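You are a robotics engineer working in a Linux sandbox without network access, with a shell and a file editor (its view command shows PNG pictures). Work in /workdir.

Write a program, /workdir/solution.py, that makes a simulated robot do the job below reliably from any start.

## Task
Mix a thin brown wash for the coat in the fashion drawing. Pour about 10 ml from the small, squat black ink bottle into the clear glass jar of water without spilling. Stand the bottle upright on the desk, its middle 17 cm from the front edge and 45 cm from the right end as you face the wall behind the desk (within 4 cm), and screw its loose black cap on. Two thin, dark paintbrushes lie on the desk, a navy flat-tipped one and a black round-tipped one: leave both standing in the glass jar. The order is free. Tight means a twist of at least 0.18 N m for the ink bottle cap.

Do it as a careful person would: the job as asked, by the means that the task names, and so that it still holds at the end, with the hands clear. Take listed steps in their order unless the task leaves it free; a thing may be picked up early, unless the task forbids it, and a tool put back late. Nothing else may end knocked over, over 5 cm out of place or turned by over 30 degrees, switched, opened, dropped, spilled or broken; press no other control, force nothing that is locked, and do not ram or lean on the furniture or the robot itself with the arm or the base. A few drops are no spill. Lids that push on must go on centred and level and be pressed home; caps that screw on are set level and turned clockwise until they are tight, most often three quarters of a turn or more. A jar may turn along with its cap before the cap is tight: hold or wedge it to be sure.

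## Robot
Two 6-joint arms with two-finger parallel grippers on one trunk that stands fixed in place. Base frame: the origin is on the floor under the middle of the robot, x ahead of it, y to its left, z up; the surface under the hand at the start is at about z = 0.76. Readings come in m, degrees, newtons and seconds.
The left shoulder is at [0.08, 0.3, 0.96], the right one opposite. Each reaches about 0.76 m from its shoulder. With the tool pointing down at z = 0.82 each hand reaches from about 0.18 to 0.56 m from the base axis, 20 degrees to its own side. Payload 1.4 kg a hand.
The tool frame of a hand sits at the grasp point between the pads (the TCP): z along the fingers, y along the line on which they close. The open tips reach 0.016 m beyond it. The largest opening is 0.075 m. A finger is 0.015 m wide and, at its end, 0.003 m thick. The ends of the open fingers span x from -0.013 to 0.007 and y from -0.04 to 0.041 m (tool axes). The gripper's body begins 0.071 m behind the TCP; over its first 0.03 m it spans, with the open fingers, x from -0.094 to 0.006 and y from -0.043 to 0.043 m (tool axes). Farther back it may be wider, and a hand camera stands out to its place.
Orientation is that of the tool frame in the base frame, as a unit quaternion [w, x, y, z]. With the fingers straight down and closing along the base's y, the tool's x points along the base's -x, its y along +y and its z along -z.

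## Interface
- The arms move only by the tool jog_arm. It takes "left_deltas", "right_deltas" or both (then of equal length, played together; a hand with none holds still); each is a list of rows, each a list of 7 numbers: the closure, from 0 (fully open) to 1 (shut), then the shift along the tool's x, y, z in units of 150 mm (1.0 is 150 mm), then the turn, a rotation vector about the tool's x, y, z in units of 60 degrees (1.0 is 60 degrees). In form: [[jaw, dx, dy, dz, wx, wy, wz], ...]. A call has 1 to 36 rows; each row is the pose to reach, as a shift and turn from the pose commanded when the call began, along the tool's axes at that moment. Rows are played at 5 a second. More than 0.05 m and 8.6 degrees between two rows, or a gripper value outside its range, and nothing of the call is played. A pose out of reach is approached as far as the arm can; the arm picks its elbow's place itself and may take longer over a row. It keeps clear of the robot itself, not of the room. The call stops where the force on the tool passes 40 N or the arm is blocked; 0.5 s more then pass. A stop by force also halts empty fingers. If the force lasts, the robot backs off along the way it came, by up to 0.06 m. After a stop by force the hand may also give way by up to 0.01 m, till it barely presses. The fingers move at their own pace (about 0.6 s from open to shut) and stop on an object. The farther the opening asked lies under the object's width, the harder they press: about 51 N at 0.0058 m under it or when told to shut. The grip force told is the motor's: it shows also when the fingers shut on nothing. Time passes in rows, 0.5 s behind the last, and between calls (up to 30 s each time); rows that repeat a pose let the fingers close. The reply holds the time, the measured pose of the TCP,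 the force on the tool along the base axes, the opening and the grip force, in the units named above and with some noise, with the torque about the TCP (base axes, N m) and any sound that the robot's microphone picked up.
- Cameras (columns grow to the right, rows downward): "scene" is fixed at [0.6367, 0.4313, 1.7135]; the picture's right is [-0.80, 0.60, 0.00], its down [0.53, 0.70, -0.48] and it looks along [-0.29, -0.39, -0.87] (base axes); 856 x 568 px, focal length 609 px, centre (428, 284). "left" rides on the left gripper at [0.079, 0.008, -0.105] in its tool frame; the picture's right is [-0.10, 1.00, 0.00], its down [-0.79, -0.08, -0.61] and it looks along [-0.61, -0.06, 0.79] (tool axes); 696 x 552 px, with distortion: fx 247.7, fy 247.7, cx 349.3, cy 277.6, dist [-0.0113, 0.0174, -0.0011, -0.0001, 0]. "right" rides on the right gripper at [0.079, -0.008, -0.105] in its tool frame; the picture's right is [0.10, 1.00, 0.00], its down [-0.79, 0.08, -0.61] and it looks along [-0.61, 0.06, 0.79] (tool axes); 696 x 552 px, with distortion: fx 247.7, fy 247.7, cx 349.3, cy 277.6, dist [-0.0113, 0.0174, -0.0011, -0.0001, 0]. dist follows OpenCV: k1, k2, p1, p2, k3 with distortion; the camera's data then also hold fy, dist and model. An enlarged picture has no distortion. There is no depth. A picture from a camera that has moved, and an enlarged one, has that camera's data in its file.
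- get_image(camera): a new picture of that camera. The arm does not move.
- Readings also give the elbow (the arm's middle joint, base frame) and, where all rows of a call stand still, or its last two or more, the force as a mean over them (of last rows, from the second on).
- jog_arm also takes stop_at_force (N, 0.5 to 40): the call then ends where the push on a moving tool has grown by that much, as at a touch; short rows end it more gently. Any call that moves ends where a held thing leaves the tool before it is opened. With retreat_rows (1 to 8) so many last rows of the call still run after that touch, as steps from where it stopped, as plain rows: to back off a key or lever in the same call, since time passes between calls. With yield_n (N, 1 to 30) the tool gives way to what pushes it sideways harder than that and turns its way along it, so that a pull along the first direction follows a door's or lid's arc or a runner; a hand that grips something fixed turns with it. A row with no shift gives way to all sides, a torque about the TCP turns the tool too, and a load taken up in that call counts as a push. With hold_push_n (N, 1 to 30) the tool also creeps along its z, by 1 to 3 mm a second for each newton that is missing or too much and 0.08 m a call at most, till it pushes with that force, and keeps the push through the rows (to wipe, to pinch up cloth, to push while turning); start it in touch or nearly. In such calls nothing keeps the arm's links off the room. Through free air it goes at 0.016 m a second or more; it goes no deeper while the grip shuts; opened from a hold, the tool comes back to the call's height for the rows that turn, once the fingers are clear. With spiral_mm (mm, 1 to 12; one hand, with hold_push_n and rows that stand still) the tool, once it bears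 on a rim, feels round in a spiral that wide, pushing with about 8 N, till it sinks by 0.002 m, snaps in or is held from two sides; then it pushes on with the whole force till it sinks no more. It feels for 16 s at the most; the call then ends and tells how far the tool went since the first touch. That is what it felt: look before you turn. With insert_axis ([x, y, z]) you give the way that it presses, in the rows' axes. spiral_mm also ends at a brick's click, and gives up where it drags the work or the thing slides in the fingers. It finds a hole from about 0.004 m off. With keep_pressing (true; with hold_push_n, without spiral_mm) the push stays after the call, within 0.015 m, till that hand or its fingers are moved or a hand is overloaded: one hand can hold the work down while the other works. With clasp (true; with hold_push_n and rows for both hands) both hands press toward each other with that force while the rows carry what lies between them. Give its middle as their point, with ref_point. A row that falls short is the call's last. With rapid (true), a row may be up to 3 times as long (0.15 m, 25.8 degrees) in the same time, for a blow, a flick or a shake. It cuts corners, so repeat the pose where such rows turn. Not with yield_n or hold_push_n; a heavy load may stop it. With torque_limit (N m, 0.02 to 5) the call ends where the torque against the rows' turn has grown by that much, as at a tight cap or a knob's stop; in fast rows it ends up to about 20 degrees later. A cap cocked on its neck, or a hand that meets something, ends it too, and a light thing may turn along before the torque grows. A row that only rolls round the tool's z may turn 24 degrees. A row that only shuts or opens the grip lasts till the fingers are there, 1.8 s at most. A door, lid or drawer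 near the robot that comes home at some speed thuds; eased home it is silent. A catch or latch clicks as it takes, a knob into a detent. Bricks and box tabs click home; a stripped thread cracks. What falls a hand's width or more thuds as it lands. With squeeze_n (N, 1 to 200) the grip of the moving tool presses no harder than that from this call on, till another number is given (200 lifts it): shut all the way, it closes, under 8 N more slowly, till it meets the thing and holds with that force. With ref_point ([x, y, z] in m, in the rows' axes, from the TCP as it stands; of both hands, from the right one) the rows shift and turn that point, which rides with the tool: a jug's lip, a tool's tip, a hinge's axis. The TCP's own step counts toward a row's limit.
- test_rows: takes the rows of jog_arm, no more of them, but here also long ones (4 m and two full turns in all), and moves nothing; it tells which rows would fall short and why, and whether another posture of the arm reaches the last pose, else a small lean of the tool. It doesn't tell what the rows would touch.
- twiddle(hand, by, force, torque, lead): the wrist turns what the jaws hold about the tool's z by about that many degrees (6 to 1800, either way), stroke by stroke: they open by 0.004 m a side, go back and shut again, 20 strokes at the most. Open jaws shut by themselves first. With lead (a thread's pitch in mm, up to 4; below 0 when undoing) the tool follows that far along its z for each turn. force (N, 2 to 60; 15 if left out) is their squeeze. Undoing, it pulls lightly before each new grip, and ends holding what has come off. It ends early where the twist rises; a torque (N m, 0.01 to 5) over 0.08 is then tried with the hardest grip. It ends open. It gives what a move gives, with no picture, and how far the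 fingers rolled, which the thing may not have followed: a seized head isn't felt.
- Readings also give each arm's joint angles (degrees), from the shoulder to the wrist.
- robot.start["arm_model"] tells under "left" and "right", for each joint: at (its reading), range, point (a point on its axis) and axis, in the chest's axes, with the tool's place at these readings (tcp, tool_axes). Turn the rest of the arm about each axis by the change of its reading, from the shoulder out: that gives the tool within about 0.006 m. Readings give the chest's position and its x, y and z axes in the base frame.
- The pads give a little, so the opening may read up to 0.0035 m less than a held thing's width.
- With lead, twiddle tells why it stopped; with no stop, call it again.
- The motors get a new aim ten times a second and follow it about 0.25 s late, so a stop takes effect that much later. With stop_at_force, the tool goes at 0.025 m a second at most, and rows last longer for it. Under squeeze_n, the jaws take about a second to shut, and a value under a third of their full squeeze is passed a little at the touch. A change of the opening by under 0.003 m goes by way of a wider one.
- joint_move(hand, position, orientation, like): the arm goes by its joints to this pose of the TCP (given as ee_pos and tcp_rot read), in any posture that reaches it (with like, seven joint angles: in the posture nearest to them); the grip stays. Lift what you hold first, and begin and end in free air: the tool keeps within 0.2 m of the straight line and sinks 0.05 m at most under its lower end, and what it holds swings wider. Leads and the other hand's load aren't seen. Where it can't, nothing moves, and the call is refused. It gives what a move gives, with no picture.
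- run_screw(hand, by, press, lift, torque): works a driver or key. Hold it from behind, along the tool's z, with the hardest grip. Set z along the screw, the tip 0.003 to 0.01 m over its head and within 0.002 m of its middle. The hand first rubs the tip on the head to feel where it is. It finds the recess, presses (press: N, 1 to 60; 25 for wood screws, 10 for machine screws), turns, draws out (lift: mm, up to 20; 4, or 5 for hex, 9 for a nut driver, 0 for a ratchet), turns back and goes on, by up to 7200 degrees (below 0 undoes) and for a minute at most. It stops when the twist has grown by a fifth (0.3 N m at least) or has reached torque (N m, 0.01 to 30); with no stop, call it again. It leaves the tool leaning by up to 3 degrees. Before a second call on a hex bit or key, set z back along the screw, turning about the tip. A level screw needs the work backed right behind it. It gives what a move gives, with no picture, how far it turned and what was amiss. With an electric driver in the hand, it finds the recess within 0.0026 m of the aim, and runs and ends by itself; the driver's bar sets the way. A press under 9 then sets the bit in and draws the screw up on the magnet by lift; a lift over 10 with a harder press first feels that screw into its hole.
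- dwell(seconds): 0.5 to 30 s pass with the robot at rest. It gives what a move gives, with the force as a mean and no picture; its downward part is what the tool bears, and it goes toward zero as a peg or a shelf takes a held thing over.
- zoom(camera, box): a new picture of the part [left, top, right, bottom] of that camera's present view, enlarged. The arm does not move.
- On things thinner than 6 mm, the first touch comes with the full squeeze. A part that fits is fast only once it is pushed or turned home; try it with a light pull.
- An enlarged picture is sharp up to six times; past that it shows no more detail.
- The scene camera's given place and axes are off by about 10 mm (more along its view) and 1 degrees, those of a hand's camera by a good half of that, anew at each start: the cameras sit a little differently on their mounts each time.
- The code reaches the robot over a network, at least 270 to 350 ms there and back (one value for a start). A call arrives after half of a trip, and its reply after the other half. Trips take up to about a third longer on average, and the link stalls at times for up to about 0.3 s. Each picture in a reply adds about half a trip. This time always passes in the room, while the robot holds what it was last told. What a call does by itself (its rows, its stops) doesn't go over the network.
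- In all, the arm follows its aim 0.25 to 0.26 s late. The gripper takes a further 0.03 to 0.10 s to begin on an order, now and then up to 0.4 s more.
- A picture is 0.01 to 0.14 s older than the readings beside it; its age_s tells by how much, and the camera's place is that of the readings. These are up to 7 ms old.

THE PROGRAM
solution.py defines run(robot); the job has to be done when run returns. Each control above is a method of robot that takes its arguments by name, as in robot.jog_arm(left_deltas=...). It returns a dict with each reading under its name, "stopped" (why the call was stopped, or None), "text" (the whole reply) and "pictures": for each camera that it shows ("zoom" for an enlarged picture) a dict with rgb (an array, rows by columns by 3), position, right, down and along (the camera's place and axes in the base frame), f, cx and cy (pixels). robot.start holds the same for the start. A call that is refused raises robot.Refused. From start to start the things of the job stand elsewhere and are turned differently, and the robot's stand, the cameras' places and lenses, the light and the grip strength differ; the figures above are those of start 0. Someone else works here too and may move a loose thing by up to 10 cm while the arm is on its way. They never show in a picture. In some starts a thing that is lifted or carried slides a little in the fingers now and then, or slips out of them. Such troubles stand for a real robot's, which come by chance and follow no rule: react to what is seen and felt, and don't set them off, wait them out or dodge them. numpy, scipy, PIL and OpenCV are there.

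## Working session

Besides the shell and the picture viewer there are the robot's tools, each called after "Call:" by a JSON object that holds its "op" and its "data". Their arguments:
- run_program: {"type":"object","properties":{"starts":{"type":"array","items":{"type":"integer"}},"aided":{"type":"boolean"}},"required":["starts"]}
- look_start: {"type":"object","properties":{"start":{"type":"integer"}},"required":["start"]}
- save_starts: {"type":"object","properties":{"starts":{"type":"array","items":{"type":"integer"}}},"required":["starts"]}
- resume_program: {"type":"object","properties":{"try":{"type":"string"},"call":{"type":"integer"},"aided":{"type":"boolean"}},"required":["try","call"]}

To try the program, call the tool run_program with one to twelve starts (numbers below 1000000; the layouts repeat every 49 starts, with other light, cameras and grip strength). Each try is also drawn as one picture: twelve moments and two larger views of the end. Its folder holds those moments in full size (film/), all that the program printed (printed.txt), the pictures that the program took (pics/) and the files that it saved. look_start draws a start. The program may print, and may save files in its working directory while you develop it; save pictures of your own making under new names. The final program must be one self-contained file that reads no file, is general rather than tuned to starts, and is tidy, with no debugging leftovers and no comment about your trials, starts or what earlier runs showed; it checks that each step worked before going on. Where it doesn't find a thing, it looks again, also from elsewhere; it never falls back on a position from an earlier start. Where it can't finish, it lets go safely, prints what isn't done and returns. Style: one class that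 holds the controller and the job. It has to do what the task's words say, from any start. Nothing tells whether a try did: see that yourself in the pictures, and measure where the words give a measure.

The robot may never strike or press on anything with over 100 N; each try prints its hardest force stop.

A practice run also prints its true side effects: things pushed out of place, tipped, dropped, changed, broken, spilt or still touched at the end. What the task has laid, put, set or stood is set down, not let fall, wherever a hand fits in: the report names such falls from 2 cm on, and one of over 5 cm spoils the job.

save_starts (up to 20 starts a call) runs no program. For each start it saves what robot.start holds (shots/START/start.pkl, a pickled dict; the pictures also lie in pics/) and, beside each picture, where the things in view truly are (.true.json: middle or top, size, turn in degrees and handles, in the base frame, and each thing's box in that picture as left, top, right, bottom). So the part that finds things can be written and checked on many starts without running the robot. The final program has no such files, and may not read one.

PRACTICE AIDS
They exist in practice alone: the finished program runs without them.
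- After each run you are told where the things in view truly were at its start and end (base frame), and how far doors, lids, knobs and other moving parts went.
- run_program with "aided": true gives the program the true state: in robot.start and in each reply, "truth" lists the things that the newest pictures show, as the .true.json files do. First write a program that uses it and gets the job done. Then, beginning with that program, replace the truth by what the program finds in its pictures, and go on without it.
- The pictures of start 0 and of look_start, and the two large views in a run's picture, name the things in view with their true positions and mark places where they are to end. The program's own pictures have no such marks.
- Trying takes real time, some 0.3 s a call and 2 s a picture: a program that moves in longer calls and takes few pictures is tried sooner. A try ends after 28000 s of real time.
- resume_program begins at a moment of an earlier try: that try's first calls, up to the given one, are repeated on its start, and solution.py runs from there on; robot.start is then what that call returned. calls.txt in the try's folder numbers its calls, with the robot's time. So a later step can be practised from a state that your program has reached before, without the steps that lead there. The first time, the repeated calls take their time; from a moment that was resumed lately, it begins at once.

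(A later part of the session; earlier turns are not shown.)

```bash
cd /workdir && grep -n "held\|hold " runs/017_start{1,4,5,13,23,25,43}/printed.txt | grep -v "self\.\|File\|return" | sed 's/runs.017_start//; s/.printed.txt//' | awk '{print}' | cut -c1-190 | grep -v brush | head -130
```

```text
1:10:[78 183s] hold right bottle 0.0442 49.8 lean 0 F [4.0, 0.4, -0.1]
1:12:[80 185s] close right bottle held sup 0.83 [ 0.3 -0.  -0.4] [0.  0.6 0. ] at [ 0.536 -0.214  0.789] tilt 1.2 ([0.526, -0.216, 0.813], 132.0, 1)
1:13:[83 198s] close right bottle held sup 0.82 [ 0.1 -0.1 -0.3] [0.  0.7 0. ] at [0.378 0.06  0.794] tilt 0.6 ([0.369, 0.059, 0.818], -3.0, 0)
1:24:[114 251s] hold left bottle 0.0447 50.2 lean 8 F [1.1, -1.0, -0.6]
1:25:[116 253s] close left bottle held sup 0.71 [-1.9 -0.   0.4] [ 0.  -0.1 -0. ] at [0.375 0.059 0.789] tilt 0.3 ([0.365, 0.06, 0.813], -2.0, 0)
1:27:[120 266s] close left bottle held sup 0.89 [-2.1 -0.1  0.9] [ 0.  -0.4 -0. ] at [0.397 0.239 0.878] tilt 0.4 ([0.39, 0.241, 0.901], -157.0, 0)
1:29:[122 271s] close left bottle held sup 0.98 [-2.4 -0.2  0.5] [0.  0.4 0. ] at [0.495 0.256 0.894] tilt 54.2 ([0.478, 0.239, 0.908], -172.0, 54)
1:32:[125 282s] close left bottle held sup 0.80 [-1.8 -0.1  0.4] [ 0.  -0.6 -0. ] at [0.495 0.259 0.896] tilt 82.0 ([0.475, 0.238, 0.899], 162.0, 81)
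1:36:[129 301s] close left bottle held sup 0.87 [-2.1 -0.1  0.9] [ 0.  -0.5 -0. ] at [0.397 0.238 0.878] tilt 0.4 ([0.39, 0.238, 0.902], -158.0, 1)
1:37:[131 307s] close left bottle held sup 0.89 [-2.  -0.1  0.9] [ 0.  -0.5 -0. ] at [ 0.4   -0.117  0.796] tilt 0.3 ([0.391, -0.116, 0.82], -152.0, 0)
4:9:[75 170s] hold right bottle 0.0448 49.8 lean 0 F [2.8, 0.0, -0.6]
4:10:[77 172s] close right bottle held sup 0.89 [-0.4 -0.1  0.7] [0.  0.3 0. ] at [ 0.498 -0.368  0.79 ] tilt 0.3 ([0.49, -0.372, 0.812], 77.0, 0)
4:12:[80 179s] close right bottle held sup 0.86 [-0.5 -0.1  0.8] [0.  0.3 0. ] at [ 0.404 -0.009  0.88 ] tilt 0.8 ([0.401, -0.012, 0.904], -161.0, 0)
4:14:[82 185s] close right bottle held sup 0.89 [-0.4 -0.1  0.5] [0.  0.3 0. ] at [0.558 0.1   0.89 ] tilt 54.3 ([0.535, 0.095, 0.905], -152.0, 54)
4:17:[86 203s] close right bottle held sup 0.98 [-0.6 -0.1  0.7] [0.  0.5 0. ] at [0.561 0.101 0.901] tilt 81.5 ([0.535, 0.093, 0.907], -116.0, 82)
4:21:[91 227s] close right bottle held sup 0.86 [-0.6 -0.1  0.8] [0.  0.4 0. ] at [ 0.403 -0.007  0.874] tilt 1.0 ([0.4, -0.01, 0.898], -160.0, 1)
4:22:[93 231s] close right bottle held sup 0.86 [-0.6 -0.1  0.8] [0.  0.5 0. ] at [ 0.453 -0.196  0.794] tilt 0.9 ([0.448, -0.198, 0.818], -148.0, 1)
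5:10:[74 172s] hold right bottle 0.0446 56.9 lean 49 F [-1.4, -0.4, 0.0]
5:12:[76 175s] close right bottle held sup 0.70 [-1.5  0.2  0.5] [-0.1  0.5  0. ] at [ 0.717 -0.222  0.779] tilt 1.2 ([0.721, -0.224, 0.802], -180.0, 1)
5:13:[78 184s] close right bottle held sup 0.72 [-2.2  0.1  0.5] [-0.   0.7 -0. ] at [0.377 0.141 0.79 ] tilt 0.8 ([0.381, 0.14, 0.814], -180.0, 1)
5:24:[109 235s] hold left bottle 0.0444 56.7 lean 0 F [0.3, 0.7, 0.8]
5:25:[111 237s] close left bottle held sup 0.86 [ 0.1 -0.2 -0.5] [ 0. -0.  0.] at [0.387 0.138 0.79 ] tilt 0.8 ([0.393, 0.137, 0.813], 180.0, 1)
5:27:[114 245s] close left bottle held sup 0.85 [ 0.2 -0.2 -0.9] [0.  0.2 0. ] at [ 0.384 -0.015  0.877] tilt 0.8 ([0.391, -0.014, 0.902], -52.0, 0)
5:29:[116 250s] close left bottle held sup 0.89 [ 0.3 -0.2 -1. ] [ 0.  0. -0.] at [ 0.531 -0.135  0.888] tilt 54.2 ([0.517, -0.133, 0.902], -68.0, 54)
5:32:[122 271s] close left bottle held sup 0.89 [ 0.5 -0.2 -1. ] [ 0.  -0.3 -0. ] at [ 0.536 -0.136  0.904] tilt 82.3 ([0.52, -0.132, 0.909], -90.0, 82)
5:36:[127 296s] close left bottle held sup 0.85 [ 0.2 -0.2 -0.8] [0.  0.1 0. ] at [ 0.383 -0.018  0.876] tilt 0.6 ([0.389, -0.017, 0.899], -53.0, 0)
5:37:[129 298s] close left bottle held sup 0.82 [-0.1 -0.2 -1. ] [0.  0.7 0. ] at [ 0.336 -0.029  0.793] tilt 1.4 ([0.344, -0.028, 0.818], -75.0, 1)
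5:50:[157 345s] hold left cap 0.0254 45.0 lean 40 F [-2.3, 0.2, 1.7]
5:52:[159 347s] close left cap held sup 0.54 [-1.  -0.1 -0.4] [-0.  -0.4 -0. ] at [0.633 0.149 0.779] tilt 0.3 ([0.64, 0.148, 0.787], -45.0, 180)
5:53:[161 354s] close left cap held sup 0.98 [ 2.  -0.1 -0.3] [-0.   0.7  0. ] at [ 0.359 -0.006  0.898] tilt 74.1 ([0.368, 0.0, 0.897], -54.0, 74)
5:54:[163 360s] close left cap held sup 0.93 [ 0.8 -0.1 -0.3] [-0.  -0.2 -0. ] at [ 0.359 -0.006  0.897] tilt 74.3 ([0.368, 0.0, 0.898], -54.0, 74)
5:56:[169 370s] hold right cap 0.0259 43.7 lean 75 F [2.8, 0.9, -0.5]
5:59:[174 388s] close right cap held sup 1.00 [0.2 0.1 6.1] [-0.   0.4  0. ] at [ 0.335 -0.033  0.875] tilt 0.5 ([0.341, -0.036, 0.871], 84.0, 0)
5:61:[178 391s] close right cap held sup 0.69 [-0.6  0.1  1. ] [-0. -0.  0.] at [ 0.336 -0.029  0.845] tilt 0.2 ([0.343, -0.031, 0.843], 85.0, 1)
5:74:[205 440s] hold right cap 0.0257 44.6 lean 0 F [-0.9, -0.1, 1.2]
13:9:[78 190s] hold right bottle 0.0438 60.1 lean 8 F [-2.8, 2.0, 0.4]
13:10:[80 192s] close right bottle held sup 0.85 [-0.2  0.1  0.5] [-0.   0.6 -0. ] at [ 0.399 -0.292  0.789] tilt 0.6 ([0.407, -0.291, 0.812], -84.0, 1)
13:12:[88 219s] close right bottle held sup 0.85 [ 0.4 -0.   5. ] [ 0.   1.2 -0. ] at [ 0.329 -0.012  0.88 ] tilt 1.6 ([0.337, -0.01, 0.903], 145.0, 2)
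13:14:[90 224s] close right bottle held sup 0.89 [-0.2  0.  -0.2] [ 0.   0.5 -0. ] at [0.365 0.081 0.897] tilt 54.3 ([0.381, 0.066, 0.911], 161.0, 55)
13:17:[100 242s] close right bottle held sup 0.00 [0. 0. 0.] [0. 0. 0.] at [0.363 0.084 0.898] tilt 81.5 ([0.382, 0.064, 0.902], -170.0, 80)
13:21:[104 260s] close right bottle held sup 0.87 [-0.6 -0.   1.1] [0.  0.9 0. ] at [ 0.328 -0.011  0.877] tilt 1.5 ([0.336, -0.009, 0.899], 146.0, 2)
13:22:[107 271s] close right bottle held sup 0.82 [2.1 0.  0.7] [-0.   1.1  0. ] at [ 0.363 -0.124  0.792] tilt 1.2 ([0.372, -0.124, 0.817], -9.0, 8)
13:35:[146 340s] hold left cap 0.0256 41.7 lean 40 F [-1.2, 0.1, 0.2]
13:37:[148 342s] close left cap held sup 0.70 [0.6 0.  0.2] [-0.   0.3 -0. ] at [0.596 0.094 0.781] tilt 0.9 ([0.603, 0.097, 0.787], -89.0, 179)
13:38:[150 349s] close left cap held sup 1.00 [ 0.6 -0.1 -0.2] [ 0.  -0.4 -0. ] at [0.503 0.017 0.89 ] tilt 73.6 ([0.512, 0.026, 0.889], -17.0, 74)
13:39:[152 355s] close left cap held sup 1.00 [ 0.6 -0.  -0.2] [ 0.  -0.2 -0. ] at [0.503 0.017 0.889] tilt 73.8 ([0.512, 0.027, 0.888], -17.0, 74)
13:41:[163 372s] hold right cap 0.0259 41.5 lean 74 F [-3.5, -1.3, 0.2]
13:44:[168 388s] close right cap held sup 1.00 [-0.9  0.2  4.9] [-0.   0.7  0. ] at [ 0.36  -0.121  0.876] tilt 0.7 ([0.369, -0.122, 0.873], 54.0, 0)
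13:46:[172 391s] close right cap held sup 0.69 [-0.5  0.1  0.6] [-0.   0.1 -0. ] at [ 0.361 -0.123  0.844] tilt 0.6 ([0.37, -0.125, 0.842], 54.0, 0)
13:59:[204 453s] hold right cap 0.0259 41.8 lean 0 F [1.1, 0.1, 0.4]
13:67:[223 493s] hold right cap 0.0256 42.3 lean 0 F [-1.3, -1.7, 0.5]
13:107:[305 686s] hold right bottle 0.0438 60.0 lean 1 F [-0.5, 0.5, -0.2]
13:109:[307 688s] close right bottle held sup 0.89 [ 0.3  0.  -0.5] [-0.   0.1  0. ] at [ 0.353 -0.131  0.79 ] tilt 1.3 ([0.363, -0.129, 0.813], 26.0, 1)
13:110:[309 694s] close right bottle held sup 0.90 [ 0.3  0.  -0.5] [-0. -0.  0.] at [ 0.361 -0.107  0.792] tilt 0.4 ([0.37, -0.105, 0.816], 86.0, 0)
23:9:[71 177s] hold right bottle 0.0445 60.0 lean 0 F [-2.4, 0.9, 0.3]
23:10:[73 179s] close right bottle held sup 0.87 [-0.5 -0.1 -0.5] [ 0.   0.5 -0. ] at [ 0.389 -0.324  0.789] tilt 0.8 ([0.395, -0.323, 0.813], 180.0, 1)
23:12:[80 199s] close right bottle held sup 0.86 [-0.6 -0.  -0.2] [0.  0.1 0. ] at [0.362 0.035 0.879] tilt 0.3 ([0.367, 0.036, 0.903], -56.0, 0)
23:14:[82 204s] close right bottle held sup 0.86 [-0.5 -0.  -0.5] [ 0.   0.3 -0. ] at [0.469 0.128 0.889] tilt 54.1 ([0.453, 0.125, 0.903], -63.0, 55)
23:17:[89 225s] close right bottle held sup 0.62 [-0.9 -0.1  0. ] [ 0.  -0.4  0. ] at [0.472 0.129 0.896] tilt 81.8 ([0.454, 0.124, 0.902], -72.0, 82)
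23:21:[94 250s] close right bottle held sup 0.86 [-0.7 -0.  -0.2] [0.  0.3 0. ] at [0.363 0.037 0.879] tilt 0.2 ([0.368, 0.039, 0.904], -55.0, 1)
23:22:[96 255s] close right bottle held sup 0.88 [-0.7 -0.  -0.4] [-0.   0.5 -0. ] at [ 0.378 -0.152  0.789] tilt 1.2 ([0.383, -0.15, 0.813], 0.0, 1)
23:35:[121 300s] hold left cap 0.0255 40.5 lean 40 F [7.4, -2.2, -0.1]
23:37:[123 302s] close left cap held sup 0.70 [1.7 0.  1.4] [-0.   0.6 -0. ] at [0.599 0.047 0.778] tilt 1.8 ([0.603, 0.049, 0.784], -91.0, 179)
23:38:[125 310s] close left cap held sup 1.00 [ 1.4 -0.  -0.4] [-0.  -0.6 -0. ] at [ 0.525 -0.023  0.881] tilt 76.5 ([0.531, -0.015, 0.881], -33.0, 77)
23:39:[127 316s] close left cap held sup 1.00 [ 1.1 -0.  -0.4] [-0.  -0.6 -0. ] at [ 0.525 -0.023  0.879] tilt 76.9 ([0.531, -0.015, 0.88], -33.0, 77)
23:41:[139 334s] hold right cap 0.0258 42.0 lean 77 F [-0.6, 0.2, 0.0]
23:44:[144 350s] close right cap held sup 1.00 [-2.2  0.2  4.5] [-0.   0.1  0. ] at [ 0.38  -0.149  0.876] tilt 0.0 ([0.386, -0.15, 0.873], 65.0, 0)
23:46:[148 354s] close right cap held sup 0.71 [-0.3  0.   0.5] [-0.  -0.2  0. ] at [ 0.381 -0.149  0.846] tilt 0.2 ([0.388, -0.149, 0.844], 66.0, 0)
23:59:[174 404s] hold right cap 0.0258 42.4 lean 0 F [-0.1, 1.0, 0.3]
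25:9:[97 229s] hold right bottle 0.0446 58.0 lean 8 F [-0.6, 0.0, 0.8]
25:10:[99 231s] close right bottle held sup 0.85 [-1.8  0.1  0.5] [-0.   1.1  0. ] at [ 0.426 -0.296  0.79 ] tilt 1.3 ([0.421, -0.294, 0.813], -171.0, 0)
25:12:[106 249s] close right bottle held sup 0.84 [-1.8  0.   0.8] [-0.   0.9  0. ] at [0.385 0.001 0.879] tilt 0.8 ([0.381, 0.003, 0.903], -92.0, 0)
25:14:[108 254s] close right bottle held sup 0.86 [-2.   0.   0.9] [0.  1.1 0. ] at [0.474 0.045 0.885] tilt 53.3 ([0.453, 0.058, 0.9], -99.0, 54)
25:17:[113 267s] close right bottle held sup 0.86 [-1.9  0.   1.1] [ 0.   0.8 -0. ] at [0.479 0.046 0.898] tilt 80.9 ([0.455, 0.06, 0.904], -114.0, 81)
25:21:[117 285s] close right bottle held sup 0.84 [-2.3 -0.   1.1] [0.  1.1 0. ] at [0.38  0.004 0.875] tilt 1.4 ([0.376, 0.006, 0.899], -83.0, 1)
25:22:[119 291s] close right bottle held sup 0.83 [-0.3  0.  -0.2] [ 0.   0.6 -0. ] at [ 0.399 -0.199  0.789] tilt 0.9 ([0.394, -0.196, 0.813], 17.0, 1)
25:35:[155 357s] hold left cap 0.0258 41.0 lean 40 F [4.1, -2.7, 0.5]
25:37:[157 359s] close left cap held sup 1.00 [ 0.9 -0.1  0.9] [-0.  -0.2 -0. ] at [ 0.611 -0.005  0.783] tilt 0.3 ([0.604, -0.001, 0.79], -90.0, 179)
25:38:[159 366s] close left cap held sup 0.97 [ 0.4 -0.  -0.1] [-0.  -0.1  0. ] at [0.538 0.104 0.895] tilt 81.2 ([0.529, 0.113, 0.897], 3.0, 81)
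25:39:[161 375s] close left cap held sup 0.97 [ 0.3 -0.  -0.1] [-0.  -0.2 -0. ] at [0.539 0.104 0.895] tilt 81.2 ([0.529, 0.113, 0.897], 3.0, 81)
25:41:[166 384s] hold right cap 0.0255 38.9 lean 82 F [-0.7, 1.2, -0.5]
25:44:[171 398s] close right cap held sup 1.00 [-1.4  0.2  2.3] [-0.   0.3  0. ] at [ 0.395 -0.199  0.875] tilt 0.6 ([0.39, -0.199, 0.872], 70.0, 1)
25:46:[175 401s] close right cap held sup 0.66 [-0.4  0.2  0.5] [-0.  -0.2  0. ] at [ 0.396 -0.201  0.845] tilt 0.3 ([0.391, -0.201, 0.842], 70.0, 1)
25:59:[201 449s] hold right cap 0.0256 40.2 lean 0 F [0.3, -0.4, 0.3]
43:9:[69 171s] hold left bottle 0.0447 60.0 lean 8 F [-0.2, 0.6, 3.3]
43:10:[71 173s] close left bottle held sup 0.71 [-0.2 -0.1  0.7] [ 0.   0.4 -0. ] at [0.443 0.237 0.788] tilt 0.8 ([0.445, 0.237, 0.811], -33.0, 1)
43:12:[74 178s] close left bottle held sup 0.76 [-0.2 -0.   0.5] [ 0.   0.7 -0. ] at [0.236 0.22  0.877] tilt 0.6 ([0.24, 0.22, 0.9], -15.0, 0)
43:14:[76 183s] close left bottle held sup 0.71 [-0.3 -0.1  0.5] [ 0.   0.8 -0. ] at [0.313 0.158 0.894] tilt 54.0 ([0.315, 0.177, 0.908], -6.0, 54)
43:17:[79 194s] close left bottle held sup 0.47 [-0.9 -0.2  0.3] [ 0.1 -0.3  0. ] at [0.314 0.155 0.896] tilt 81.7 ([0.315, 0.178, 0.899], 4.0, 81)
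43:21:[83 215s] close left bottle held sup 0.79 [-1.6 -0.   0.6] [0.  1.1 0. ] at [0.233 0.223 0.877] tilt 1.1 ([0.237, 0.221, 0.9], -12.0, 1)
43:22:[85 222s] close left bottle held sup 0.73 [-2.3 -0.1  0.9] [0.  0.6 0. ] at [0.415 0.172 0.794] tilt 0.7 ([0.42, 0.172, 0.818], 78.0, 1)
43:36:[110 269s] hold left cap 0.0256 41.7 lean 40 F [-0.7, 1.0, 2.4]
43:38:[112 271s] close left cap held sup 0.74 [ 1.3 -0.1  0.1] [-0.   0.3  0. ] at [0.465 0.464 0.784] tilt 0.8 ([0.466, 0.465, 0.79], -45.0, 179)
43:39:[114 277s] close left cap held sup 1.00 [ 0.8 -0.  -0.3] [-0.  -0.5 -0. ] at [0.519 0.13  0.87 ] tilt 81.7 ([0.522, 0.138, 0.87], -12.0, 81)
43:40:[116 285s] close left cap held sup 1.00 [ 0.6 -0.  -0.2] [-0.  -0.3 -0. ] at [0.519 0.129 0.869] tilt 81.9 ([0.522, 0.138, 0.87], -12.0, 81)
43:42:[124 297s] hold right cap 0.0258 41.6 lean 82 F [4.1, 2.7, 0.4]
43:45:[128 306s] close right cap held sup 1.00 [-2.7  0.   5.1] [0.  0.4 0. ] at [0.521 0.134 0.87 ] tilt 81.8 ([0.523, 0.137, 0.869], -12.0, 82)
43:46:[130 314s] close right cap held sup 1.00 [-0.3  0.   0.5] [-0.  -0.5  0. ] at [0.401 0.043 0.804] tilt 0.4 ([0.402, 0.042, 0.801], -84.0, 1)
43:57:[161 378s] hold left cap 0.0258 40.7 lean 0 F [-3.1, 2.2, 1.4]
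43:59:[165 389s] close left cap held sup 1.00 [-0.9 -0.2 -0.3] [ 0.  -0.3  0. ] at [0.412 0.172 0.88 ] tilt 0.5 ([0.414, 0.171, 0.878], 145.0, 0)
43:61:[169 392s] close left cap held sup 0.66 [-0.3 -0.   0.4] [ 0.  -0.1  0. ] at [0.417 0.172 0.846] tilt 0.4 ([0.42, 0.17, 0.845], 146.0, 1)
43:74:[203 452s] hold left cap 0.0256 41.6 lean 0 F [0.6, -0.2, 0.9]
```

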